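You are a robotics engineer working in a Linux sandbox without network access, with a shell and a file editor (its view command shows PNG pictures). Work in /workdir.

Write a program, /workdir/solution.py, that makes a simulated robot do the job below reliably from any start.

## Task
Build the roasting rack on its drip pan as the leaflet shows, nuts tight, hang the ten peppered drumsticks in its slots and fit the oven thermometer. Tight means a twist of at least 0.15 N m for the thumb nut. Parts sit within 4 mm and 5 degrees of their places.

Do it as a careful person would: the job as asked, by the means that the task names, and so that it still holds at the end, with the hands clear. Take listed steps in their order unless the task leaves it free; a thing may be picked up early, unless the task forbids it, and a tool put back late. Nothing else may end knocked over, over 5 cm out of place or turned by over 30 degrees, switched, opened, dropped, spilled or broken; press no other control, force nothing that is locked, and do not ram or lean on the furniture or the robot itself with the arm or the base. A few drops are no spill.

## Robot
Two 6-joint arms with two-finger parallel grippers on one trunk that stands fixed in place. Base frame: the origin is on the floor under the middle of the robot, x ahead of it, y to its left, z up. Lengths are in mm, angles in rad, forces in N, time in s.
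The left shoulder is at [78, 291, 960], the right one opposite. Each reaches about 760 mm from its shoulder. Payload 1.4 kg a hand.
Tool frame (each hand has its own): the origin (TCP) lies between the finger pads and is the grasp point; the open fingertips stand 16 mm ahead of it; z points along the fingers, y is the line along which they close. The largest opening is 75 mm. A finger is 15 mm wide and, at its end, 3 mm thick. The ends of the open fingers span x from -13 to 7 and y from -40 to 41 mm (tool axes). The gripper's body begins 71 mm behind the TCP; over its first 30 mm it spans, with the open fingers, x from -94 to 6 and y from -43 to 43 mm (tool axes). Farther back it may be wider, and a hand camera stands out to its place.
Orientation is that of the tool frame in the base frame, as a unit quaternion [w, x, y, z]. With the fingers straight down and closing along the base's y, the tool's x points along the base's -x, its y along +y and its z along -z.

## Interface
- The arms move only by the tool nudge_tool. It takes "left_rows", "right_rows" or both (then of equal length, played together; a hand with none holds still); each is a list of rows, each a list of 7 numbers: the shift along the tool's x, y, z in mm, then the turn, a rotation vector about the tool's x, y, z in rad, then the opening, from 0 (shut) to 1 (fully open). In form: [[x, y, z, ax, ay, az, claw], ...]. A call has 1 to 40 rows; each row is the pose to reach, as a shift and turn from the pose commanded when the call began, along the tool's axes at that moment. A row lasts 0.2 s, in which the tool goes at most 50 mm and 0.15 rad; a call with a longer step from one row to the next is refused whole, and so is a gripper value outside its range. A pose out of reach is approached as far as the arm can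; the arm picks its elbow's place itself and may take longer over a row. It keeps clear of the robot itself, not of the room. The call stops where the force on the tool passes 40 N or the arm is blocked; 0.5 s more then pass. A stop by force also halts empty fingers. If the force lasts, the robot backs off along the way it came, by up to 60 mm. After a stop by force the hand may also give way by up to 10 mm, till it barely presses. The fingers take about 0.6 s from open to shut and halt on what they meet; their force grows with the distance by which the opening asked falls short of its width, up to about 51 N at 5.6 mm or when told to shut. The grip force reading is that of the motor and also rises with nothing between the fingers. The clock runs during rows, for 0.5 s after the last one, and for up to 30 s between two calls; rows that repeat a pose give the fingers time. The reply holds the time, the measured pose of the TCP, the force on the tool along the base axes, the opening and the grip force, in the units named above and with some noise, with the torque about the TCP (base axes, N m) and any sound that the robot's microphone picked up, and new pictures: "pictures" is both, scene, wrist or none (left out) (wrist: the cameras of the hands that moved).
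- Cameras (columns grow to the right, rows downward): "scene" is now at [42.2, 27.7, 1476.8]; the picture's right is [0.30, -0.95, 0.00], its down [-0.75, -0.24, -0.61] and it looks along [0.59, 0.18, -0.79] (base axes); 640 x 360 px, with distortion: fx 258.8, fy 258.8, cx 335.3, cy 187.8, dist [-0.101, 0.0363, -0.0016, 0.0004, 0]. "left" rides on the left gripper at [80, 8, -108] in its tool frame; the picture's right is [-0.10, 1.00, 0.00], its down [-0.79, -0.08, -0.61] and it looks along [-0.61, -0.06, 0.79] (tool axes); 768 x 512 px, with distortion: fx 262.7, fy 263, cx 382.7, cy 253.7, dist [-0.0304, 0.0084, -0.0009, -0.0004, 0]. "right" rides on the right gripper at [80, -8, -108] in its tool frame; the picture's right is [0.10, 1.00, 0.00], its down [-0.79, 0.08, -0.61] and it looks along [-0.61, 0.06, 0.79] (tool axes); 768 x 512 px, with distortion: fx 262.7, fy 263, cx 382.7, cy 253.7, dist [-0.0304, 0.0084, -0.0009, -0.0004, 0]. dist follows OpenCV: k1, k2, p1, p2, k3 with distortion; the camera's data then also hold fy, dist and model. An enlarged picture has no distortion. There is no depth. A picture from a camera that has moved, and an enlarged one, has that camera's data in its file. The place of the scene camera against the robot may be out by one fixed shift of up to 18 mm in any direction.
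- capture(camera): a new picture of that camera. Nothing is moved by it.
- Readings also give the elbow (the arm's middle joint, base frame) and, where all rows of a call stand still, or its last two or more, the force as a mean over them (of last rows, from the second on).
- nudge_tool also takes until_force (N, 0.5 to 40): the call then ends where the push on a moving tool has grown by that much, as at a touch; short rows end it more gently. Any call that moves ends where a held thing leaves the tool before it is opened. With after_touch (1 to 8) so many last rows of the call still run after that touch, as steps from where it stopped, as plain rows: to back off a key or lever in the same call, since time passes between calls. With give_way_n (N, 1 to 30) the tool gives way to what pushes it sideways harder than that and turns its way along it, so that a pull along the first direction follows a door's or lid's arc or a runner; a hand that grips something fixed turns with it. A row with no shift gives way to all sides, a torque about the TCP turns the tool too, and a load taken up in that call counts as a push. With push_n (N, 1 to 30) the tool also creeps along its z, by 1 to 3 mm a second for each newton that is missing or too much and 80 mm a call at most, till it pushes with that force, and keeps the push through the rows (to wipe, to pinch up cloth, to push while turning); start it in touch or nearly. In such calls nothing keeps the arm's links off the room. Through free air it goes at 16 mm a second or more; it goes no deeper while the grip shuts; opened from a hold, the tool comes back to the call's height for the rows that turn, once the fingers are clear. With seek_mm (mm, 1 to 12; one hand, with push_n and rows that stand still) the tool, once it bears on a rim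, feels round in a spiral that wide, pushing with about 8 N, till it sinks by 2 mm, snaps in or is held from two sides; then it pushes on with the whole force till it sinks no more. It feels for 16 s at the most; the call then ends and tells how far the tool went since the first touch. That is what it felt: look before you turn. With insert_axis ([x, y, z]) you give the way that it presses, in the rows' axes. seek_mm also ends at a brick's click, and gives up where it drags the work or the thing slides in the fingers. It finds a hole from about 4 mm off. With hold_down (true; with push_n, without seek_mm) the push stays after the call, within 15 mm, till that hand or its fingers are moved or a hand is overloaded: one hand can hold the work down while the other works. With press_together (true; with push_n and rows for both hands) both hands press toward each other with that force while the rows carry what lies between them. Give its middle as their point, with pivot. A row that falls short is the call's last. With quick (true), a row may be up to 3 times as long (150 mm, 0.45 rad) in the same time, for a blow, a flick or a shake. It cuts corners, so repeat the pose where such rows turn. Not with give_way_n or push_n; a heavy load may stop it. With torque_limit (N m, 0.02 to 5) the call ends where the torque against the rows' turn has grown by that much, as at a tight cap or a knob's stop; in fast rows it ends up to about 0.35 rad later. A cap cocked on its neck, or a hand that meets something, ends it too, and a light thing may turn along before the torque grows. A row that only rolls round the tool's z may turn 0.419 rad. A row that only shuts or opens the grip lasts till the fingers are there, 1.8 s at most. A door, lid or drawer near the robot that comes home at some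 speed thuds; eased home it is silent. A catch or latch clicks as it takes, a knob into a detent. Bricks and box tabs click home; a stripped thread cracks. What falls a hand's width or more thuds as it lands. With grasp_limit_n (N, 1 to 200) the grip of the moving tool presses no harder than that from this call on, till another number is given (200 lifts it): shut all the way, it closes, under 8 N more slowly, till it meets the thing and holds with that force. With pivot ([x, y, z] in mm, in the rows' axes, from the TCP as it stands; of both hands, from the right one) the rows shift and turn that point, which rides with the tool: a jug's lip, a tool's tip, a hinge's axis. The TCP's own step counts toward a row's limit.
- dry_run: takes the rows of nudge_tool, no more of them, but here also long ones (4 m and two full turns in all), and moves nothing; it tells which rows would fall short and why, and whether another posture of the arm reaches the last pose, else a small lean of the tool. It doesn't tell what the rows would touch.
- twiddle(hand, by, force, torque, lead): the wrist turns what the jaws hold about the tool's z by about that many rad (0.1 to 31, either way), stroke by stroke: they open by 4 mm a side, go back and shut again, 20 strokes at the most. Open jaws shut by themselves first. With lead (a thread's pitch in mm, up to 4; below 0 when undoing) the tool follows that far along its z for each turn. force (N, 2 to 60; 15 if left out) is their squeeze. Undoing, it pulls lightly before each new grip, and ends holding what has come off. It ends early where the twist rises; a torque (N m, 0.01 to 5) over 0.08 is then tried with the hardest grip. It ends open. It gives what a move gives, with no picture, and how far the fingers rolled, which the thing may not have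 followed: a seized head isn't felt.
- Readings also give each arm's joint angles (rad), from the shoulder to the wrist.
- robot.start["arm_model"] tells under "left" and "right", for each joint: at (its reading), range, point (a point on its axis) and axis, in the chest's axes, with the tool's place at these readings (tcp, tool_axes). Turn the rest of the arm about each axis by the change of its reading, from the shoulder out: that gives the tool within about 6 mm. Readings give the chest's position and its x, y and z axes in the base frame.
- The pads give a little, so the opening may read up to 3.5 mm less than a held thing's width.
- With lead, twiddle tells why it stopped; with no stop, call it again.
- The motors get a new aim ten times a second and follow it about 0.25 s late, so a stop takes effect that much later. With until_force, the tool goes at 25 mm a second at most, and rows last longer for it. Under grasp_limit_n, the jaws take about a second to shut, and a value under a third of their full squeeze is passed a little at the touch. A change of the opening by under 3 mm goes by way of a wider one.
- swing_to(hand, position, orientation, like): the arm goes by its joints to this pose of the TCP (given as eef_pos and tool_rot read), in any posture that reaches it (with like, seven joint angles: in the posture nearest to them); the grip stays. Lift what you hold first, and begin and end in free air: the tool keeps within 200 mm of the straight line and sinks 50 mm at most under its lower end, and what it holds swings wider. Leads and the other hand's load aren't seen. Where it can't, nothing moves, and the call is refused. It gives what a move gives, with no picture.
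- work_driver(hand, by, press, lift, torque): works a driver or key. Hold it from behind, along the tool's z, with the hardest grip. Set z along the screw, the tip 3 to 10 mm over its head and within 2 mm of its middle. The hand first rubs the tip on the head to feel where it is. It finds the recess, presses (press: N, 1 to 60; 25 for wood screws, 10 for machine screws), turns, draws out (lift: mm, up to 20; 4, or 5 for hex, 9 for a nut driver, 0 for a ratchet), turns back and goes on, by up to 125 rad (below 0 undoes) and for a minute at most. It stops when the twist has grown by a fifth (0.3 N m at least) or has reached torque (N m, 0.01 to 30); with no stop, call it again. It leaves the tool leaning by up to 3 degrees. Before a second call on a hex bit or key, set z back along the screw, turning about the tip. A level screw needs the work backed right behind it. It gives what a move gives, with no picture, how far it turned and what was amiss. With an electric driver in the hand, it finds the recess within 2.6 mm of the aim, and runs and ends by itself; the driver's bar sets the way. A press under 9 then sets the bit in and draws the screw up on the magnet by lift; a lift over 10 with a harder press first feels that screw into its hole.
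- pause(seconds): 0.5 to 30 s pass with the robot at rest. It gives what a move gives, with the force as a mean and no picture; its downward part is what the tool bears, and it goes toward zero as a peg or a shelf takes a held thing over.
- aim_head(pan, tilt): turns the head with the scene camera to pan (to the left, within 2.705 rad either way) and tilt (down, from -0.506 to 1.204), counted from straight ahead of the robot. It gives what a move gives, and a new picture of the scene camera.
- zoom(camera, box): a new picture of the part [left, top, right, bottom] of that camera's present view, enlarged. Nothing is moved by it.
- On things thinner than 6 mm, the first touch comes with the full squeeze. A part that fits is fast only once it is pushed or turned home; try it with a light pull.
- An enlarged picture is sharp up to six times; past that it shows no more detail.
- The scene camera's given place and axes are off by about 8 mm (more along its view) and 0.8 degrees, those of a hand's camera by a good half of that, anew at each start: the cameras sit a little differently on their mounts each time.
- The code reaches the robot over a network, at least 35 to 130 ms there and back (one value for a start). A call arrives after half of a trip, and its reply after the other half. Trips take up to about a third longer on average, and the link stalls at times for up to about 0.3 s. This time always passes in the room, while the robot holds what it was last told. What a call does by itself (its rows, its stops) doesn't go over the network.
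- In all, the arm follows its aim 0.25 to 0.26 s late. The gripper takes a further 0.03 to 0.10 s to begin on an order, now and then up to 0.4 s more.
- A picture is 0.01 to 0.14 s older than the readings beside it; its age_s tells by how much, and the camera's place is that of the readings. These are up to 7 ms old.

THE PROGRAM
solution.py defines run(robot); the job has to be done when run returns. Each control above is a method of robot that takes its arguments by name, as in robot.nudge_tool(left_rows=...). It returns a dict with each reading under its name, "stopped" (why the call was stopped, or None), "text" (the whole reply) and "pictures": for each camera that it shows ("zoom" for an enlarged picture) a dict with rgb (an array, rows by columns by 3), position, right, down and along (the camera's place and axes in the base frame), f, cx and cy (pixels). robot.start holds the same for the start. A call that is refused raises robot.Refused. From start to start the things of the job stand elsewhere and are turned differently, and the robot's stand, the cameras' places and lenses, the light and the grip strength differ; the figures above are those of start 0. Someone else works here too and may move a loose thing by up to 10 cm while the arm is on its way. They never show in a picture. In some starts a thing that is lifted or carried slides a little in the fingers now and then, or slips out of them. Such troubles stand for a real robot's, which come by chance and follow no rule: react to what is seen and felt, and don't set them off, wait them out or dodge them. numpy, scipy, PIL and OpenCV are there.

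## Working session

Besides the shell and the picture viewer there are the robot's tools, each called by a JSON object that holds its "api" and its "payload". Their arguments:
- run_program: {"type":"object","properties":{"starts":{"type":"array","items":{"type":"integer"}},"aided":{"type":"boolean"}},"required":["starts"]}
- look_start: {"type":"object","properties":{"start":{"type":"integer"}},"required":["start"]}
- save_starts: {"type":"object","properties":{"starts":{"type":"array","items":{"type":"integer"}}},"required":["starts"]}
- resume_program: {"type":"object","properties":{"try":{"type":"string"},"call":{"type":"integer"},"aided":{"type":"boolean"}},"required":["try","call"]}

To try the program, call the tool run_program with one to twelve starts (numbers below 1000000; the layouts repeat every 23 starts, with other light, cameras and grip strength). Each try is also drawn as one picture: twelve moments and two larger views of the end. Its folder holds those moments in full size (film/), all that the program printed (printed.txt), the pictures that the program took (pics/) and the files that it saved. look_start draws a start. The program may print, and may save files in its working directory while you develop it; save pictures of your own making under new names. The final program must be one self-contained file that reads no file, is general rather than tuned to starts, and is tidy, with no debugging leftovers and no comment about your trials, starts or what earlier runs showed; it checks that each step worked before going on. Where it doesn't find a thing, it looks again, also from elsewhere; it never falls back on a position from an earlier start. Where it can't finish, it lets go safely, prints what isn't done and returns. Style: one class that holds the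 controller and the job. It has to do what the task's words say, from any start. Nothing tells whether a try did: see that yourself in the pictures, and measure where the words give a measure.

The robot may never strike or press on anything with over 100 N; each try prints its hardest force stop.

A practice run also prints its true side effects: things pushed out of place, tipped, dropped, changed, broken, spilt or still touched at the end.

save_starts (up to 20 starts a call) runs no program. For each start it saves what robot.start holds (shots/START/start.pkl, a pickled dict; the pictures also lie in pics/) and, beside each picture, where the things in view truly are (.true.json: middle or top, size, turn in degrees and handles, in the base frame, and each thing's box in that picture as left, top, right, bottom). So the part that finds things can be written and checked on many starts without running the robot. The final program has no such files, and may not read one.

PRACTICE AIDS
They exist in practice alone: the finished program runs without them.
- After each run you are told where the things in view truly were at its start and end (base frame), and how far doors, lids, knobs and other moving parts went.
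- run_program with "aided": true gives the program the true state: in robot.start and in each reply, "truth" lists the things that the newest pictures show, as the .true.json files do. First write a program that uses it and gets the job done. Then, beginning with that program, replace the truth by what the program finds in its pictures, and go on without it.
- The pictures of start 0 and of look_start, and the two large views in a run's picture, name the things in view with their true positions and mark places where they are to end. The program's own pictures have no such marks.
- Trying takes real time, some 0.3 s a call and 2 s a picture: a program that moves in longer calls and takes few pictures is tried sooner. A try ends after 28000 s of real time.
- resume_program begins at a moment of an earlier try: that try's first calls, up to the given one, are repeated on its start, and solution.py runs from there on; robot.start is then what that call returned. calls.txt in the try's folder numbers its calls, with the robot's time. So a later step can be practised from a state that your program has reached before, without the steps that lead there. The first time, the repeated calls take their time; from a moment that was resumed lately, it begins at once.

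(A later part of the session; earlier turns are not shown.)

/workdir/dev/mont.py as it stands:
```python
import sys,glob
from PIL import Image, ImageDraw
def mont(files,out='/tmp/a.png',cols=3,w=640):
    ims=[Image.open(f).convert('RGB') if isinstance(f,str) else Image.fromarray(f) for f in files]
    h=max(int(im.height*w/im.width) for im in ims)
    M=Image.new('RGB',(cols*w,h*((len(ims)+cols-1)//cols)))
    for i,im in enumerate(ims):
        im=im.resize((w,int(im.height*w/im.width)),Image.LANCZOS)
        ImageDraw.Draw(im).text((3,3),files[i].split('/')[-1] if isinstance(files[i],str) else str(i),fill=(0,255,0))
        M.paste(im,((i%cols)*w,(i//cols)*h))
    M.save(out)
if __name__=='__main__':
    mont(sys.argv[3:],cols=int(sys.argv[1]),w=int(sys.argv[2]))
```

```bash
cd /workdir/dev; cat dbg.py mk.py ed.py; cat x5.py; cat mock.py; cat t36.py
```

```text
import pickle, base64, zlib, time, traceback, os
np.set_printoptions(precision=1,suppress=True,linewidth=170)
def dots(view,X,k=1,col=(0,255,0),im=None,r=6):
    im=cv2.resize(view.image,None,fx=k,fy=k,interpolation=cv2.INTER_CUBIC) if im is None else im
    for u in (project(view,np.asarray(X)[:,:3])+0.5)*k-0.5:
        if np.abs(u).max()<5000: cv2.circle(im,(int(round(u[0]*8)),int(round(u[1]*8))),r,col,-1,cv2.LINE_AA,3)
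    return im
LAY={0: [440, 495, 635, -286], 1: [440, 395, 609, -346], 2: [440, 495, 635, -196], 3: [440, 395, 619, -311], 4: [440, 445, 530, -255], 5: [490, 495, 289, -444], 6: [390, 395, 541, -346], 7: [390, 495, 269, -222], 8: [490, 395, 669, -457], 9: [490, 395, 657, -372], 10: [490, 345, 781, -470], 11: [490, 345, 324, -424], 12: [490, 295, 326, -383], 13: [490, 395, 496, -505], 14: [440, 345, 269, -382], 15: [490, 295, 571, -380], 16: [490, 345, 766, -437], 17: [490, 395, 683, -329], 18: [390, 445, 606, -130], 19: [490, 345, 670, -356]}
class Debug(RackBuilder):
    def layout(s):
        k=np.array([v for nm in('plate','therm') for v in ([t['centre'] for t in s.truth if nm in t['name']]+[[np.nan]*3])[0][:2]])
        n=min(LAY,key=lambda n:np.nansum(np.abs(k-LAY[n]))); return n if np.nansum(np.abs(k-LAY[n]))<6 else -1
    def __init__(s,robot):
        s.n=0; s.t=0; s.tag=''; s.pending=[]; s.logf=open('log.txt','w'); os.makedirs('v',exist_ok=True); s.truth={}
        if robot.start['t']<1: RackBuilder.__init__(s,robot)
        s.robot=robot
        for st in RESUME:
            st=pickle.loads(zlib.decompress(base64.b64decode(st)))
            if all(np.linalg.norm(st['arms'][h].read[:3,3]-robot.start[h+'_eef_pos'])<1.5 for h in HANDS) and abs(st['t']-robot.start['t'])<60:
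                s.__dict__.update(st); s.note(robot.start); s.say('resumed at',s.n)
                for p in s.parts: p.kind=globals()[p.kind.upper()]
                break
        else:
            assert not RESUME or robot.start['t']<1,'no state'
    def say(s,*a):
        print('[%d %.0fs]'%(s.n,s.t),*a,file=s.logf,flush=True)
    def note(s,r):
        s.t=r.get('t',s.t)
        if r.get('truth'): s.truth=r['truth']
        return RackBuilder.note(s,r)
    def call(s,control,**k):
        s.flush()
        r=RackBuilder.call(s,control,**k); s.n+=1
        extra=[l for l in r['text'].split('\n') if l and not l.startswith(('t:','left_','right_','chest','head','left joints allow','right joints allow','picture','Picture'))]
        if control not in('capture','zoom','aim_head') and (r.get('stopped') or extra): s.say('  !',control,r.get('stopped'),extra)
        return r
    def keep(s,v,cam):
        s.pending.append((v,cam,s.n,s.tag)); return v
    def flush(s):
        for v,cam,n,tag in s.pending:
            d=dict(png=cv2.imencode('.jpg',v.image[...,::-1],[1,97])[1],focal=v.focal,centre=v.centre,pose=v.pose,cam=cam,tag=tag,t=s.t,mask=None if v.mask is None else cv2.imencode('.png',v.mask)[1])
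            if cam in HANDS: a=s.arms[cam]; d.update(tool=s.tool(cam),width=a.width,hold=None if a.part is None else (a.part.kind.name,a.hold))
            d['parts']=[(p.kind.name,p.pose) for p in s.parts if p.pose is not None]+getattr(v,'extra',[])
            pickle.dump(d,open('v/%04d.pkl'%n,'wb'))
        s.pending=[]
    def picture(s,c): return s.keep(RackBuilder.picture(s,c),c)
    def enlarged(s,c,*a,**k): return s.keep(RackBuilder.enlarged(s,c,*a,**k),c)
    def panorama(s,*a,**k): return s.keep(RackBuilder.panorama(s,*a,**k),'scene')
    def desc(s,k,p): return '%s t%.0f y%.0f'%(middle_of(k,p).round(1),np.arccos(np.clip(p[2,2],-1,1))/DEG,np.arctan2(p[1,2],p[0,2])/DEG)
    def overview(s,kinds):
        RackBuilder.overview(s,kinds)
        for k in kinds: s.say('stock',k.name,' '.join(s.desc(k,p.pose)+' %.2f'%p.score for p in s.known(k)))
    def pick_up(s,part,move,*a,**k):
        s.tag=part.kind.name
        s.say('PICK',move.hand,part.kind.name,s.desc(part.kind,part.pose),'h',move.height,'q',(s.solve(move.hand,move.tool)/DEG).round(),'->',move.place[:3,3].round(),'t%d'%(np.arccos(move.place[2,2])/DEG),(s.solve(move.hand,move.end)/DEG).round(),'%.1f'%move.cost)
        r=RackBuilder.pick_up(s,part,move,*a,**k); s.rep(move.hand,'  picked %s'%r); return r
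    def close_look(s,hand,part):
        r=RackBuilder.close_look(s,hand,part); s.say('  close',r,s.desc(part.kind,part.pose)); return r
    def check_hold(s,hand,*a,**k):
        h=s.arms[hand].hold; f=RackBuilder.check_hold(s,hand,*a,**k); d=difference(f.pose,h)
        s.say('  hold',f.hits,'%.2f'%f.share,d[:3],d[3:]/DEG); return f
    def lower(s,hand,*a,**k):
        r=RackBuilder.lower(s,hand,*a,**k); s.say('  lower %.1f'%r,s.held(hand)[:3,3],'F',s.arms[hand].force); return r
    def stir(s,hand,*a,**k):
        RackBuilder.stir(s,hand,*a,**k); s.say('  stir',s.held(hand)[:3,3] if s.arms[hand].part else '','F',s.arms[hand].force)
    def true(s,name):
        out=[]
        for t in s.truth:
            if name in t['name']: out.append((placed(inverse(s.site),[t['centre']])[0].round(1).tolist(),t['yaw'],t['tilt']))
        return out
    def sight_plate(s,view,pose,doubt):
        f=RackBuilder.sight_plate(s,view,pose,doubt); d=difference(f.pose,pose); s.pending[-1][0].extra=[('plate',f.pose)]
        s.say('  plate',f.hits,'%.2f'%f.share,f.pose[:3,3],(turn_of(f.pose[:3,:3])/DEG*10).round()/10,'moved',d[:3],d[3:]/DEG); return f
    def learn_errors(s,hand,slopes,fit):
        T=s.tool(hand); RackBuilder.learn_errors(s,hand,slopes,fit); d=difference(s.tool(hand),T)
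        s.say('  look',hand,fit.hits,'%.2f'%fit.share,d[:3],d[3:]/DEG)
    def look(s,hand,*a,**k):
        v=RackBuilder.look(s,hand,*a,**k)
        if not v.matched: s.say('  look',hand,'UNMATCHED')
        return v
    def settle(s,hand,*a,**k):
        n=s.n; m=RackBuilder.settle(s,hand,*a,**k); s.say('  settle',hand,s.n-n,'%.2f'%m); return m
    def rep(s,hand,tag,goal=None):
        a=s.arms[hand]; T=s.tool(hand); d=None if goal is None else difference(T,goal)
        s.say(tag,hand,T[:3,3],*(() if goal is None else ('off',d[:3],d[3:]/DEG)),'lead',(s.lead(hand)*1000).round(),'F',a.force,'T',(a.torque*100).round(),'w',a.width)
    def checkpoint(s,name):
        s.call('pause',seconds=0.5)
        st={k:v for k,v in s.__dict__.items() if k not in('robot','logf','pending','truth')}
        for p in s.parts: p.kind=p.kind.name
        blob=pickle.dumps(st)
        for p in s.parts: p.kind=globals()[p.kind.upper()]
        open('cp_%s.txt'%name,'w').write(base64.b64encode(zlib.compress(blob)).decode()); s.say('CHECKPOINT',name,s.n)
def run(robot):
    t0=time.time(); s=Debug(robot)
    try: experiment(s)
    except Exception:
        s.say(traceback.format_exc()); print(traceback.format_exc()[-300:])
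    s.flush(); s.say('END real %.0f cpu %.0f'%(time.time()-t0,time.process_time()))
import sys,glob
src=''.join(open(f).read() for f in sorted(glob.glob('/workdir/src/[a-y]_*.py')))
if len(sys.argv)==1: out=src+open('/workdir/src/z_run.py').read()
else:
    st=[open(f).read() for p in sys.argv[2:] for f in glob.glob('/workdir/runs/'+p)]
    out=src+'RESUME=%r\n'%st+open('/workdir/dev/dbg.py').read()+open('/workdir/dev/'+sys.argv[1]).read()
compile(out,'solution.py','exec'); open('/workdir/solution.py','w').write(out)
import time; print(time.strftime('%H:%M'),len(out.split('\n')),'lines')
def sub(f,a,b,cnt=1):
    f='/workdir/src/'+f if '/' not in f else f
    s=open(f).read(); assert a in s,(f,a); open(f,'w').write(s.replace(a,b) if cnt==0 else s.replace(a,b,cnt))
def swap(f,start,end,new):
    f='/workdir/src/'+f if '/' not in f else f
    s=open(f).read(); i=s.index(start); j=s.index(end,i+1) if end else len(s); open(f,'w').write(s[:i]+new+s[j:])
def nut_height(s,h,xy,z):
    v=s.look(h); near=s.enlarged(h,v,np.r_[xy,z+8]+np.vstack([np.eye(3),-np.eye(3)])*24); near.mask=s.hand_mask(h,near)
    f=refit(near,NUT,frame((*xy,z)),np.diag([0.5,0.5,1.5,0.03,0.03,0.01])**2,(),s.random); near.extra=[('nut',f.pose)]
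    s.say('   nut',f.hits,'%.2f'%f.share,f.pose[:3,3]-[*xy,PLATE_TOP],f.pose[:2,2]/DEG); return f.pose[2,3]
def put_nut(s,xy):
    goal=frame((*xy,PLATE_TOP+4.5))
    holds=NUT.holds; keep=holds.costs.copy(); holds.costs=np.where(holds.tools[:,2,2]<-0.999,keep,np.inf)
    s.forget([p for p in s.known(NUT) if p.pose[2,2]<0.9 or p.score<0.5])
    h,tool=s.bring(NUT,goal,lambda p:()); holds.costs=keep; a=s.arms[h]
    s.mate(h,goal,tool,8.5,tolerance=0.7)
    s.slide(h,s.tool(h),learn=False); s.forget([a.part]); a.part=None; s.set_jaws(h,40)
    return h
def strokes(s,h,xy,lean,h0,h1,n,force):
    a=s.arms[h]; z=nut_height(s,h,xy,PLATE_TOP+4)
    def at(hd,z): return frame((*xy,z+12),pointing(hd,lean))@frame((0,0,-10))
    T=s.tool(h); now=np.arctan2(T[1,1],T[0,1])-np.pi/2; now=(now-(h0+h1)/2+np.pi)%(2*np.pi)-np.pi+(h0+h1)/2
    def arc(a0,a1,z): return s.solve(h,np.array([at(x,z) for x in np.linspace(a0,a1,int(abs(a1-a0)/0.135)+2)]))
    for k in range(n):
        s.tag='s%d'%k
        s.follow(h,arc(now,h0,z)); s.settle(h,at(h0,z),1.2); s.set_jaws(h,0,force[k]); s.rep(h,'grip %d'%force[k],at(h0,z))
        mid=(h0+h1)/2
        s.follow(h,arc(h0,mid,z-1),learn=False); s.rep(h,'  half',at(mid,z))
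        r=s.follow(h,arc(mid,h1,z-1),learn=False); s.rep(h,'  end ',at(h1,z)); now=h1
        s.set_jaws(h,40); s.rep(h,'  open',at(h1,z)); z=np.clip(nut_height(s,h,xy,z),PLATE_TOP,PLATE_TOP+6)
def experiment(s):
    if not s.known(PLATE,True):
        s.fit_plate(); s.say(s.true('plate')); s.checkpoint('plate')
    s.overview((NUT,THERMOMETER)); s.say(s.true('plate'),s.true('leg'))
    xy=CORNERS[3]; h=put_nut(s,xy); s.checkpoint('on')
    way=xy-s.shoulder(h)[:2,3]; hd=np.arctan2(way[1],way[0])
    strokes(s,h,xy,0,hd+1.57,hd-1.57,14,[10]*10+[15,20,30,50])
from load import *
def desc(p): return '%s t%d y%d'%(middle_of(p.kind,p.pose).round().astype(int),np.arccos(np.clip(p.pose[2,2],-1,1))/DEG,np.arctan2(p.pose[1,2],p.pose[0,2])/DEG)
def hl(T): return 'h%d l%d r%d'%(heading_of(T)/DEG,np.arctan2(-T[2,0],-T[2,2])/DEG,np.arcsin(T[2,1])/DEG)
PANS={0:(440,130),1:(440,30),2:(440,130),3:(440,30),4:(440,80),5:(490,130),6:(390,30),7:(390,130),8:(490,30),9:(490,30),10:(490,-20),11:(490,-20),12:(490,-70),13:(490,30),14:(440,-20),15:(490,-70),16:(490,-20),17:(490,30),18:(390,80),19:(490,-20)}
class MockRobot:
    class Refused(Exception): pass
    def __init__(s):
        s.start=pickle.load(open('/workdir/shots/0/start.pkl','rb')); s.t=0; s.n=0; s.w={h:75. for h in HANDS}; s.between={h:0 for h in HANDS}; s.seated=lambda:False
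        s.pose={h:frame(s.start[h+'_eef_pos'],Rotation.from_quat(np.roll(s.start[h+'_tool_rot'],-1)).as_matrix()) for h in HANDS}
    def reply(s):
        r=dict(t=s.t,stopped=None,text=''); s.n+=1
        for h in HANDS:
            r.update({h+'_eef_pos':s.pose[h][:3,3],h+'_tool_rot':np.roll(Rotation.from_matrix(s.pose[h][:3,:3]).as_quat(),1),h+'_gripper_width':s.w[h],h+'_ft_force':[0,0,0],h+'_wrist_torque':[0,0,0]})
        return r
    def nudge_tool(s,**k):
        json.dumps(k)
        for h in HANDS:
            rows=k.get(h+'_rows')
            if rows:
                rows=np.array(rows); assert len(rows)<=40 and np.isfinite(rows).all()
                w=max(rows[-1,6]*75,s.between[h]); s.t+=0.2*len(rows)+0.6+0.8*(abs(w-s.w[h])>1)
                s.pose[h]=s.pose[h]@frame(rows[-1,:3],turn(rows[-1,3:6])); s.w[h]=w
        r=s.reply()
        if 'torque_limit' in k and s.seated(): r['stopped']='torque'
        return r
    def pause(s,seconds): s.t+=seconds; return s.reply()
    def swing_to(s,**k): json.dumps(k); return s.reply()
import load; load.friction_play=lambda t:0*t; load.load_lead=lambda j,l:0*j
class Mock(RackBuilder):
    quiet=False
    def __init__(s,n,nuts=()):
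        RackBuilder.__init__(s,MockRobot()); s.n=n; s.nuts=nuts; s.pics=0; s.picks={}
        for a in s.arms.values(): a.errors[18:24]=0
    def say(s,*a):
        if not s.quiet: print('   [%ds]'%s.robot.t,*a)
    def find_site(s): s.site=frame((*PANS[s.n],0))
    def calibrate(s,h): pass
    def look(s,h,*a,**k): s.pics+=1
    def survey(s,p): s.pics+=2; return [None]
    def sight_plate(s,v,pose,d): return Record(share=1,pose=pose)
    def sight_fitted(s,part,c,v): s.pics+=1; return Record(share=1,pose=part.pose)
    def close_look(s,h,p,*a,**k): s.pics+=2; return True
    def check_hold(s,*a,**k): s.pics+=2; return Record(share=1)
    def settle(s,*a,**k): s.robot.t+=1.5; return 0
    def tighten(s,nut,goal):
        s.robot.seated=lambda:nut.pose[2,3]<PLATE_TOP+0.01; t=s.robot.t; p=s.stroke_plan(nut)
        RackBuilder.tighten(s,nut,goal); s.say('   strokes',p.hand,'lean %d from %d span %d'%(p.lean/DEG,p.first/DEG,(p.first-p.last)/DEG),'%ds'%(s.robot.t-t))
    def recover(s):
        import traceback; s.say('RECOVER',traceback.format_exc().split('\n')[-2],[l.split(', in ')[-1] for l in traceback.format_exc().split('\n') if ', in ' in l]); RackBuilder.recover(s)
    def overview(s,kinds):
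        def add(k,p): s.parts.append(Record(kind=k,pose=p,fitted=False,tight=False))
        if PLATE in kinds:
            add(PLATE,frame((0,365,764.5))); add(POST,frame((116,-367,750)))
            for x in(-35,30):
                for y in(-335,-400): add(LEG,frame((x,y,750)))
            for x in(-141,-65,-3,73,134):
                for k in(-1,1): add(DRUMSTICK,posed(DRUMSTICK,np.array([x,k*232,768.5]),spin(2,-k*np.pi/2)@spin(1,93*DEG)))
        if THERMOMETER in kinds and s.missing(THERMOMETER):
            t=[t for t in truth0(s.n) if 'therm' in t['name']][0]; A=spin(2,(t['yaw']+180)*DEG)@spin(1,t['tilt']*DEG)
            add(THERMOMETER,frame(np.array(t['centre'])-[*PANS[s.n],0]-40*A[:,2],A))
        if NUT in kinds and s.missing(NUT):
            rs=np.random.default_rng(s.n); nuts=list(s.nuts)
            while s.missing(NUT):
                x,y,t,yaw=nuts.pop() if nuts else (rs.uniform(-190,200),rs.uniform(-500,-295),rs.choice([0,0,90,90,180]),rs.uniform(0,360))
                g=750 if abs(x)<170 and abs(y)<440 else 740
                if s.nuts or distances(np.array([[x,y,g+10.]]),s.boxes(skip=('ground',)))[0]>25: add(NUT,posed(NUT,np.array([x,y,g+{0:10,180:5,90:12}[t]]),spin(2,yaw*DEG)@spin(1,t*DEG)))
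    def pick_up(s,move):
        s.robot.between[move.hand]=move.width-1; part=move.part; s.picks[part.kind.name]=s.picks.get(part.kind.name,0)+1
        if part.kind.name in SHOW: s.say('pick',move.hand,part.kind.name,desc(part),'at',move.height,hl(move.tool),'->',(move.place[:3,3]).round(),'t%d'%(np.arccos(move.place[2,2])/DEG),hl(move.end),'%.1f'%move.cost)
        return RackBuilder.pick_up(s,move)
    def draw_back(s,h): s.robot.between[h]=23 if s.parts and any(p.kind is NUT and p.fitted and not p.tight for p in s.parts) else 0; RackBuilder.draw_back(s,h)
    def turn_nut(s,plan,*a): s.robot.between[plan.hand]=23; return RackBuilder.turn_nut(s,plan,*a)
SHOW=('nut','drumstick','thermometer')
NUTS={1:[(82,-337,0,0),(136,-315,0,0),(-19,-474,0,0),(-85,-493,0,0)],5:[(-141,-326,0,0),(68,-303,0,0),(-57,-443,0,0),(206,-374,180,0)],7:[(183,-331,0,0),(90,-476,0,0),(-20,-486,0,0),(-181,-415,90,180)],
      10:[(-42,-491,0,0),(-176,-448,0,0),(180,-400,0,0),(85,-395,0,0)],16:[(79,-320,0,0),(-129,-481,0,0),(64,-458,0,0),(-2,-399,0,0)],18:[(132,-307,0,0),(134,-444,0,0),(-121,-408,0,0),(0,-445,0,0)]}
if __name__=='__main__':
  for n in map(int,sys.argv[1:]):
    t=time.time(); b=Mock(n,NUTS.get(n,())); print(n,PANS[n])
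    b.work()
    print('   sim %ds calls %d pics %d cpu %ds'%(b.robot.t,b.robot.n,b.pics,time.time()-t),b.picks,flush=True)
from mock import *
b=Mock(7,NUTS[7]); b.get_ready(); b.overview((NUT,))
for p in b.known(NUT):
    c,t=b.hold_costs(NUT,p.pose[None],(p,)); print(desc(p),[(hl(t[0,k]),round(c[0,k],1)) for k in np.argsort(c[0])[:5]])
p=b.known(NUT)[0]; h='right'
for hd in (0,180):
  for l in range(-50,50,10):
    T=frame(middle_of(NUT,p.pose),pointing(hd*DEG,l*DEG))@frame((0,0,-9)); q=b.solve(h,T)
    print(hd,l,(q/DEG).round(),'%.2f'%b.margin(h,q),{n:round(float(b.clearance(h,q,b.obstacles[n],40,True)),1) for n in ('ground','robot')} if np.isfinite(q).all() else '')
```

```bash
cd /workdir/dev; export OMP_NUM_THREADS=1; cat load.py; (python mock.py 0 1 2 3 4 5 6 7 8 9 > /tmp/m1.txt 2>&1 &) ; (python mock.py 10 11 12 13 14 15 16 17 18 19 > /tmp/m2.txt 2>&1 &) ; sleep 200; cat /tmp/m1.txt | head -150
```

```text
import glob,pickle,sys,json,time
sys.path.insert(0,'/workdir/dev')
from mont import mont
_src=''.join(open(f).read() for f in sorted(glob.glob('/workdir/src/[a-y]_*.py')))
exec(compile(_src,'src','exec'))
np.set_printoptions(precision=2,suppress=True,linewidth=170)
def truth0(s):
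    return json.load(open(f'/workdir/shots/{s}/pics/000_scene.true.json'))['things']
def dots(view,X,k=1,col=(0,255,0),im=None,r=6):
    im=cv2.resize(view.image,None,fx=k,fy=k,interpolation=cv2.INTER_CUBIC) if im is None else im
    for u in (project(view,np.asarray(X)[:,:3])+0.5)*k-0.5:
        if np.abs(u).max()<5000: cv2.circle(im,(int(round(u[0]*8)),int(round(u[1]*8))),r,col,-1,cv2.LINE_AA,3)
    return im
class Fake:
    def __init__(s,start): s.start=start; s.next=None
    def __getattr__(s,n):
        if n.startswith('__'): raise AttributeError(n)
        return lambda **k:s.next
def V(run,n):
    d=pickle.load(open(glob.glob(f'/workdir/runs/{run}/v/{n:04d}.pkl')[0],'rb')); im=np.ascontiguousarray(cv2.imdecode(d['png'],1)[...,::-1])
    v=make_view(dict(rgb=im,f=d['focal'],cx=d['centre'][0],cy=d['centre'][1]),d['pose'])
    v.__dict__.update({k:d[k] for k in d if k in('cam','tag','tool','width','t','hold','parts')}); v.n=n
    if d['mask'] is not None: v.mask=cv2.imdecode(d['mask'],0)
    return v
def VS(run,tag=None):
    out=[]
    for f in sorted(glob.glob(f'/workdir/runs/{run}/v/*.pkl')):
        d=pickle.load(open(f,'rb'))
        if tag is None or tag in d['tag']: out.append((int(f[-8:-4]),d['cam'],d['tag'],round(d['focal'])))
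    return out
def CP(run,name):
    import base64,zlib
    b=RackBuilder.__new__(RackBuilder); b.__dict__.update(pickle.loads(zlib.decompress(base64.b64decode(open(glob.glob(f'/workdir/runs/{run}/cp_{name}.txt')[0]).read()))))
    for p in getattr(b,'parts',[]): p.kind=globals()[p.kind.upper()]
    return b
def label(v,im=None):
    im=(v.image if im is None else im).copy(); cv2.putText(im,'%d %s'%(v.n,v.tag),(30,22),0,0.7,(0,255,0),2); return im
def outline_on(v,kind,pose,im,col=(0,255,0),k=1):
    return dots(v,edges_at(pose,kind.outline(placed(inverse(pose),[v.pose[:3,3]])[0],2.5)),k,col,im,r=6)
def drawn(v):
    im=v.image.copy()
    for name,p in v.parts: outline_on(v,globals()[name.upper()],p,im)
    if getattr(v,'hold',None): outline_on(v,globals()[v.hold[0].upper()],v.tool@v.hold[1],im,(0,255,255))
    return label(v,im)
0 (440, 130)
   [209s] pick right nut [  95 -464  750] t0 y0 at 10.0 h-60 l0 r0 -> [ -90. -300.  750.] t0 h45 l0 r0 8.8
   [232s] pick left nut [ -90 -300  760] t0 y0 at 10.0 h-59 l29 r0 -> [143.  45. 913.] t0 h0 l29 r0 3.6
   [484s]    strokes left lean 40 from 46 span 119 218s
   [489s] pick right nut [ 127 -313  760] t0 y0 at 10.0 h53 l20 r0 -> [-120. -390.  750.] t0 h14 l20 r0 11.4
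   [512s] pick left nut [-120 -390  760] t0 y0 at 10.0 h-59 l40 r0 -> [143. -45. 913.] t0 h-30 l40 r0 5.8
   [801s]    strokes left lean 40 from 25 span 96 256s
   [806s] RECOVER load.Trouble: no nut is within reach ['insist', 'fit', 'push_in', 'bring', 'next_move']
   [806s] RECOVER load.Trouble: no nut is within reach ['insist', 'fit', 'push_in', 'bring', 'next_move']
   [806s] RECOVER load.Trouble: no nut is within reach ['insist', 'fit', 'push_in', 'bring', 'next_move']
   [806s] RECOVER load.Trouble: no nut is within reach ['insist', 'fit', 'push_in', 'bring', 'next_move']
   [806s] RECOVER load.Trouble: no nut is within reach ['insist', 'fit', 'push_in', 'bring', 'next_move']
Stopped, since no nut is within reach. Not done: 2 nut, 10 drumstick, 1 thermometer.
   sim 806s calls 297 pics 76 cpu 28s {'leg': 5, 'plate': 1, 'nut': 4}
1 (440, 30)
   [201s] pick right nut [ -85 -493  750] t0 y0 at 10.0 h-30 l0 r0 -> [ -90. -300.  750.] t0 h0 l0 r0 10.8
   [221s] pick left nut [ -90 -300  760] t0 y0 at 10.0 h-59 l40 r0 -> [143.  45. 913.] t0 h-30 l40 r0 6.0
   [518s]    strokes left lean 40 from 21 span 90 263s
   [523s] pick right nut [  82 -337  760] t0 y0 at 10.0 h0 l40 r0 -> [143. -45. 913.] t0 h29 l40 r0 5.7
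   [832s]    strokes right lean 50 from 76 span 81 283s
   [837s] pick right nut [ -19 -474  750] t0 y0 at 10.0 h-15 l20 r0 -> [-143.   45.  913.] t0 h59 l20 r0 3.2
   [1072s]    strokes left lean 0 from 49 span 186 209s
   [1076s] pick right nut [ 136 -315  760] t0 y0 at 10.0 h45 l20 r0 -> [-143.  -45.  913.] t0 h45 l20 r0 3.4
   [1312s]    strokes left lean 0 from 39 span 186 208s
   [1316s] pick left drumstick [-141  232  768] t93 y-90 at 8.0 h-90 l26 r0 -> [108.  44. 907.] t0 h-37 l29 r0 6.0
   [1348s] pick left drumstick [-65 232 768] t93 y-90 at 8.0 h-90 l26 r0 -> [ 54.  44. 907.] t0 h-90 l29 r0 4.4
   [1376s] pick left drumstick [ -3 232 768] t93 y-90 at 8.0 h-90 l26 r0 -> [  0.  44. 907.] t0 h-90 l29 r0 4.0
   [1403s] pick left drumstick [ 73 232 768] t93 y-90 at 8.0 h-90 l26 r0 -> [-54.  44. 907.] t0 h-90 l20 r0 3.9
   [1430s] pick right drumstick [-141 -232  768] t93 y90 at 8.0 h90 l26 r0 -> [-108.   44.  907.] t0 h45 l29 r0 10.6
   [1471s] pick right drumstick [ -65 -232  768] t93 y90 at 8.0 h90 l26 r0 -> [108. -44. 907.] t0 h37 l29 r0 6.5
   [1500s] pick right drumstick [  -3 -232  768] t93 y90 at 8.0 h90 l26 r0 -> [ 54. -44. 907.] t0 h82 l29 r0 4.4
   [1528s] pick right drumstick [  73 -232  768] t93 y90 at 8.0 h90 l26 r0 -> [  0. -44. 907.] t0 h90 l29 r0 3.9
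   [1555s] RECOVER load.Trouble: no drumstick is within reach ['insist', 'fit', 'hang_drumstick', 'bring', 'next_move']
   [1560s] RECOVER load.Trouble: no drumstick is within reach ['insist', 'fit', 'hang_drumstick', 'bring', 'next_move']
   [1560s] RECOVER load.Trouble: no drumstick is within reach ['insist', 'fit', 'hang_drumstick', 'bring', 'next_move']
   [1560s] RECOVER load.Trouble: no drumstick is within reach ['insist', 'fit', 'hang_drumstick', 'bring', 'next_move']
   [1560s] RECOVER load.Trouble: no drumstick is within reach ['insist', 'fit', 'hang_drumstick', 'bring', 'next_move']
Stopped, since no drumstick is within reach. Not done: 2 drumstick, 1 thermometer.
   sim 1560s calls 602 pics 155 cpu 20s {'leg': 5, 'plate': 1, 'nut': 5, 'drumstick': 8}
2 (440, 130)
   [209s] pick right nut [-168 -444  750] t0 y0 at 10.0 h52 l0 r0 -> [-120. -360.  750.] t0 h14 l0 r0 8.7
   [231s] pick left nut [-120 -360  760] t0 y0 at 10.0 h-59 l29 r0 -> [143.  45. 913.] t0 h0 l29 r0 3.6
   [483s]    strokes left lean 40 from 46 span 119 218s
   [488s] pick right nut [-131 -411  762] t90 y-119 at 10.0 h-119 l-40 r0 -> [143. -45. 913.] t0 h29 l50 r0 8.8
   [781s]    strokes left lean 40 from 25 span 96 264s
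   [786s] pick right nut [ -88 -439  762] t90 y33 at 10.0 h33 l0 r0 -> [ -90. -310.  762.] t90 h90 l0 r0 9.0
   [808s] pick left nut [ -90 -300  762] t90 y90 at 10.0 h-90 l30 r0 -> [-143.   45.  913.] t0 h105 l-59 r0 4.3
   [1050s]    strokes left lean 0 from 65 span 186 203s
   [1054s] RECOVER load.Trouble: no nut is within reach ['insist', 'fit', 'push_in', 'bring', 'next_move']
   [1054s] RECOVER load.Trouble: no nut is within reach ['insist', 'fit', 'push_in', 'bring', 'next_move']
   [1054s] RECOVER load.Trouble: no nut is within reach ['insist', 'fit', 'push_in', 'bring', 'next_move']
   [1054s] RECOVER load.Trouble: no nut is within reach ['insist', 'fit', 'push_in', 'bring', 'next_move']
   [1054s] RECOVER load.Trouble: no nut is within reach ['insist', 'fit', 'push_in', 'bring', 'next_move']
Stopped, since no nut is within reach. Not done: 1 nut, 10 drumstick, 1 thermometer.
   sim 1054s calls 393 pics 93 cpu 32s {'leg': 5, 'plate': 1, 'nut': 5}
3 (440, 30)
   [201s] pick right nut [-128 -349  760] t0 y0 at 10.0 h-9 l0 r0 -> [ -90. -300.  750.] t0 h0 l0 r0 10.8
   [221s] pick left nut [ -90 -300  760] t0 y0 at 10.0 h-59 l40 r0 -> [143.  45. 913.] t0 h-30 l40 r0 6.0
   [518s]    strokes left lean 40 from 21 span 90 263s
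   [523s] pick right nut [-157 -451  750] t0 y0 at 10.0 h-90 l40 r0 -> [143. -45. 913.] t0 h29 l40 r0 6.5
   [833s]    strokes right lean 50 from 76 span 81 283s
   [838s] pick right nut [  98 -304  762] t90 y-126 at 10.0 h53 l9 r0 -> [ -85. -309.  762.] t90 h-60 l9 r0 10.1
   [862s] pick left nut [ -90 -300  762] t90 y119 at 10.0 h-60 l40 r0 -> [-143.   45.  913.] t0 h75 l-50 r0 5.3
   [1100s]    strokes left lean 0 from 49 span 186 202s
   [1104s] RECOVER load.Trouble: no nut is within reach ['insist', 'fit', 'push_in', 'bring', 'next_move']
   [1104s] RECOVER load.Trouble: no nut is within reach ['insist', 'fit', 'push_in', 'bring', 'next_move']
   [1104s] RECOVER load.Trouble: no nut is within reach ['insist', 'fit', 'push_in', 'bring', 'next_move']
   [1104s] RECOVER load.Trouble: no nut is within reach ['insist', 'fit', 'push_in', 'bring', 'next_move']
   [1104s] RECOVER load.Trouble: no nut is within reach ['insist', 'fit', 'push_in', 'bring', 'next_move']
Stopped, since no nut is within reach. Not done: 1 nut, 10 drumstick, 1 thermometer.
   sim 1104s calls 420 pics 93 cpu 31s {'leg': 5, 'plate': 1, 'nut': 5}
4 (440, 80)
   [242s] pick left nut [-122 -321  760] t0 y0 at 10.0 h-65 l29 r0 -> [143.  45. 913.] t0 h0 l29 r0 3.9
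   [518s]    strokes left lean 40 from 35 span 108 246s
   [523s] pick right nut [ -54 -454  750] t0 y0 at 10.0 h-84 l0 r0 -> [ -90. -330.  750.] t0 h14 l0 r0 11.0
   [546s] pick left nut [ -90 -330  760] t0 y0 at 10.0 h-75 l40 r0 -> [143. -45. 913.] t0 h-30 l40 r0 5.9
   [882s]    strokes left lean 40 from 9 span 72 303s
   [888s] RECOVER load.Trouble: no nut is within reach ['insist', 'fit', 'push_in', 'bring', 'next_move']
   [888s] RECOVER load.Trouble: no nut is within reach ['insist', 'fit', 'push_in', 'bring', 'next_move']
   [888s] RECOVER load.Trouble: no nut is within reach ['insist', 'fit', 'push_in', 'bring', 'next_move']
   [888s] RECOVER load.Trouble: no nut is within reach ['insist', 'fit', 'push_in', 'bring', 'next_move']
   [888s] RECOVER load.Trouble: no nut is within reach ['insist', 'fit', 'push_in', 'bring', 'next_move']
Stopped, since no nut is within reach. Not done: 2 nut, 10 drumstick, 1 thermometer.
   sim 888s calls 333 pics 77 cpu 30s {'leg': 6, 'plate': 1, 'nut': 3}
5 (490, 130)
   [238s] pick left nut [-141 -326  760] t0 y0 at 10.0 h-59 l40 r0 -> [143.  45. 913.] t0 h-15 l40 r0 5.7
   [571s]    strokes left lean 40 from 23 span 72 303s
   [576s] pick right nut [  68 -303  760] t0 y0 at 10.0 h14 l9 r0 -> [ -90. -300.  750.] t0 h14 l9 r0 12.0
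   [598s] pick left nut [ -90 -300  760] t0 y0 at 10.0 h-45 l40 r0 -> [143. -45. 913.] t0 h-30 l40 r0 6.6
   [1199s]    strokes left lean 40 from -5 span 29 567s
   [1204s] RECOVER load.Trouble: no nut is within reach ['insist', 'fit', 'push_in', 'bring', 'next_move']
   [1204s] RECOVER load.Trouble: no nut is within reach ['insist', 'fit', 'push_in', 'bring', 'next_move']
   [1204s] RECOVER load.Trouble: no nut is within reach ['insist', 'fit', 'push_in', 'bring', 'next_move']
   [1204s] RECOVER load.Trouble: no nut is within reach ['insist', 'fit', 'push_in', 'bring', 'next_move']
   [1204s] RECOVER load.Trouble: no nut is within reach ['insist', 'fit', 'push_in', 'bring', 'next_move']
Stopped, since no nut is within reach. Not done: 2 nut, 10 drumstick, 1 thermometer.
   sim 1204s calls 486 pics 77 cpu 15s {'leg': 6, 'plate': 1, 'nut': 3}
6 (390, 30)
   [201s] pick right nut [ 142 -498  750] t0 y0 at 10.0 h-22 l40 r0 -> [143.  45. 913.] t0 h29 l40 r0 6.0
   [455s]    strokes left lean 40 from 40 span 132 227s
   [460s] pick right nut [ 141 -411  760] t0 y0 at 10.0 h-119 l-30 r0 -> [143. -45. 913.] t0 h-90 l-30 r0 5.7
   [737s]    strokes right lean 40 from 85 span 108 251s
   [742s] pick right nut [  21 -478  752] t90 y-48 at 10.0 h-48 l0 r0 -> [ -90. -310.  762.] t90 h90 l0 r0 9.8
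   [765s] pick left nut [ -90 -300  762] t90 y90 at 10.0 h-90 l40 r0 -> [-143.   45.  913.] t0 h75 l-50 r0 5.0
   [1008s]    strokes left lean 0 from 42 span 186 202s
   [1012s] pick right nut [-142 -462  752] t90 y-86 at 10.0 h-86 l-19 r0 -> [ -85. -291.  762.] t90 h-120 l-19 r0 11.0
   [1032s] pick right nut [ -90 -300  762] t90 y-120 at 10.0 h59 l40 r0 -> [-143.  -45.  913.] t0 h-59 l-50 r0 5.6
   [1271s]    strokes right lean 0 from 149 span 186 207s
   [1278s] pick left drumstick [-65 232 768] t93 y-90 at 8.0 h-90 l26 r0 -> [108.  44. 907.] t0 h-37 l29 r0 6.0
   [1310s] pick left drumstick [ -3 232 768] t93 y-90 at 8.0 h-90 l26 r0 -> [ 54.  44. 907.] t0 h-90 l29 r0 4.0
   [1338s] pick left drumstick [ 73 232 768] t93 y-90 at 8.0 h-90 l26 r0 -> [  0.  44. 907.] t0 h-90 l20 r0 3.9
   [1365s] pick left drumstick [-141  232  768] t93 y-90 at 8.0 h-90 l26 r0 -> [-54.  44. 907.] t0 h-90 l9 r0 3.8
   [1392s] pick right drumstick [-141 -232  768] t93 y90 at 8.0 h90 l26 r0 -> [-108.   44.  907.] t0 h45 l20 r0 10.6
   [1414s] RECOVER load.Trouble: no free way for the right arm ['insist', 'fit', 'hang_drumstick', 'glide', 'travel', 'route']
   [1428s] pick right drumstick [-141 -232  768] t93 y90 at 8.0 h90 l26 r0 -> [-108.   44.  907.] t0 h45 l20 r0 10.6
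   [1464s] pick right drumstick [ -65 -232  768] t93 y90 at 8.0 h90 l26 r0 -> [108. -44. 907.] t0 h37 l29 r0 5.9
   [1493s] pick right drumstick [  -3 -232  768] t93 y90 at 8.0 h90 l26 r0 -> [ 54. -44. 907.] t0 h90 l29 r0 3.9
   [1520s] pick right drumstick [  73 -232  768] t93 y90 at 8.0 h90 l26 r0 -> [  0. -44. 907.] t0 h90 l20 r0 3.8
   [1547s] RECOVER load.Trouble: no drumstick is within reach ['insist', 'fit', 'hang_drumstick', 'bring', 'next_move']
   [1552s] RECOVER load.Trouble: no drumstick is within reach ['insist', 'fit', 'hang_drumstick', 'bring', 'next_move']
   [1552s] RECOVER load.Trouble: no drumstick is within reach ['insist', 'fit', 'hang_drumstick', 'bring', 'next_move']
   [1552s] RECOVER load.Trouble: no drumstick is within reach ['insist', 'fit', 'hang_drumstick', 'bring', 'next_move']
   [1552s] RECOVER load.Trouble: no drumstick is within reach ['insist', 'fit', 'hang_drumstick', 'bring', 'next_move']
Stopped, since no drumstick is within reach. Not done: 2 drumstick, 1 thermometer.
   sim 1552s calls 591 pics 160 cpu 36s {'leg': 5, 'plate': 1, 'nut': 6, 'drumstick': 9}
```

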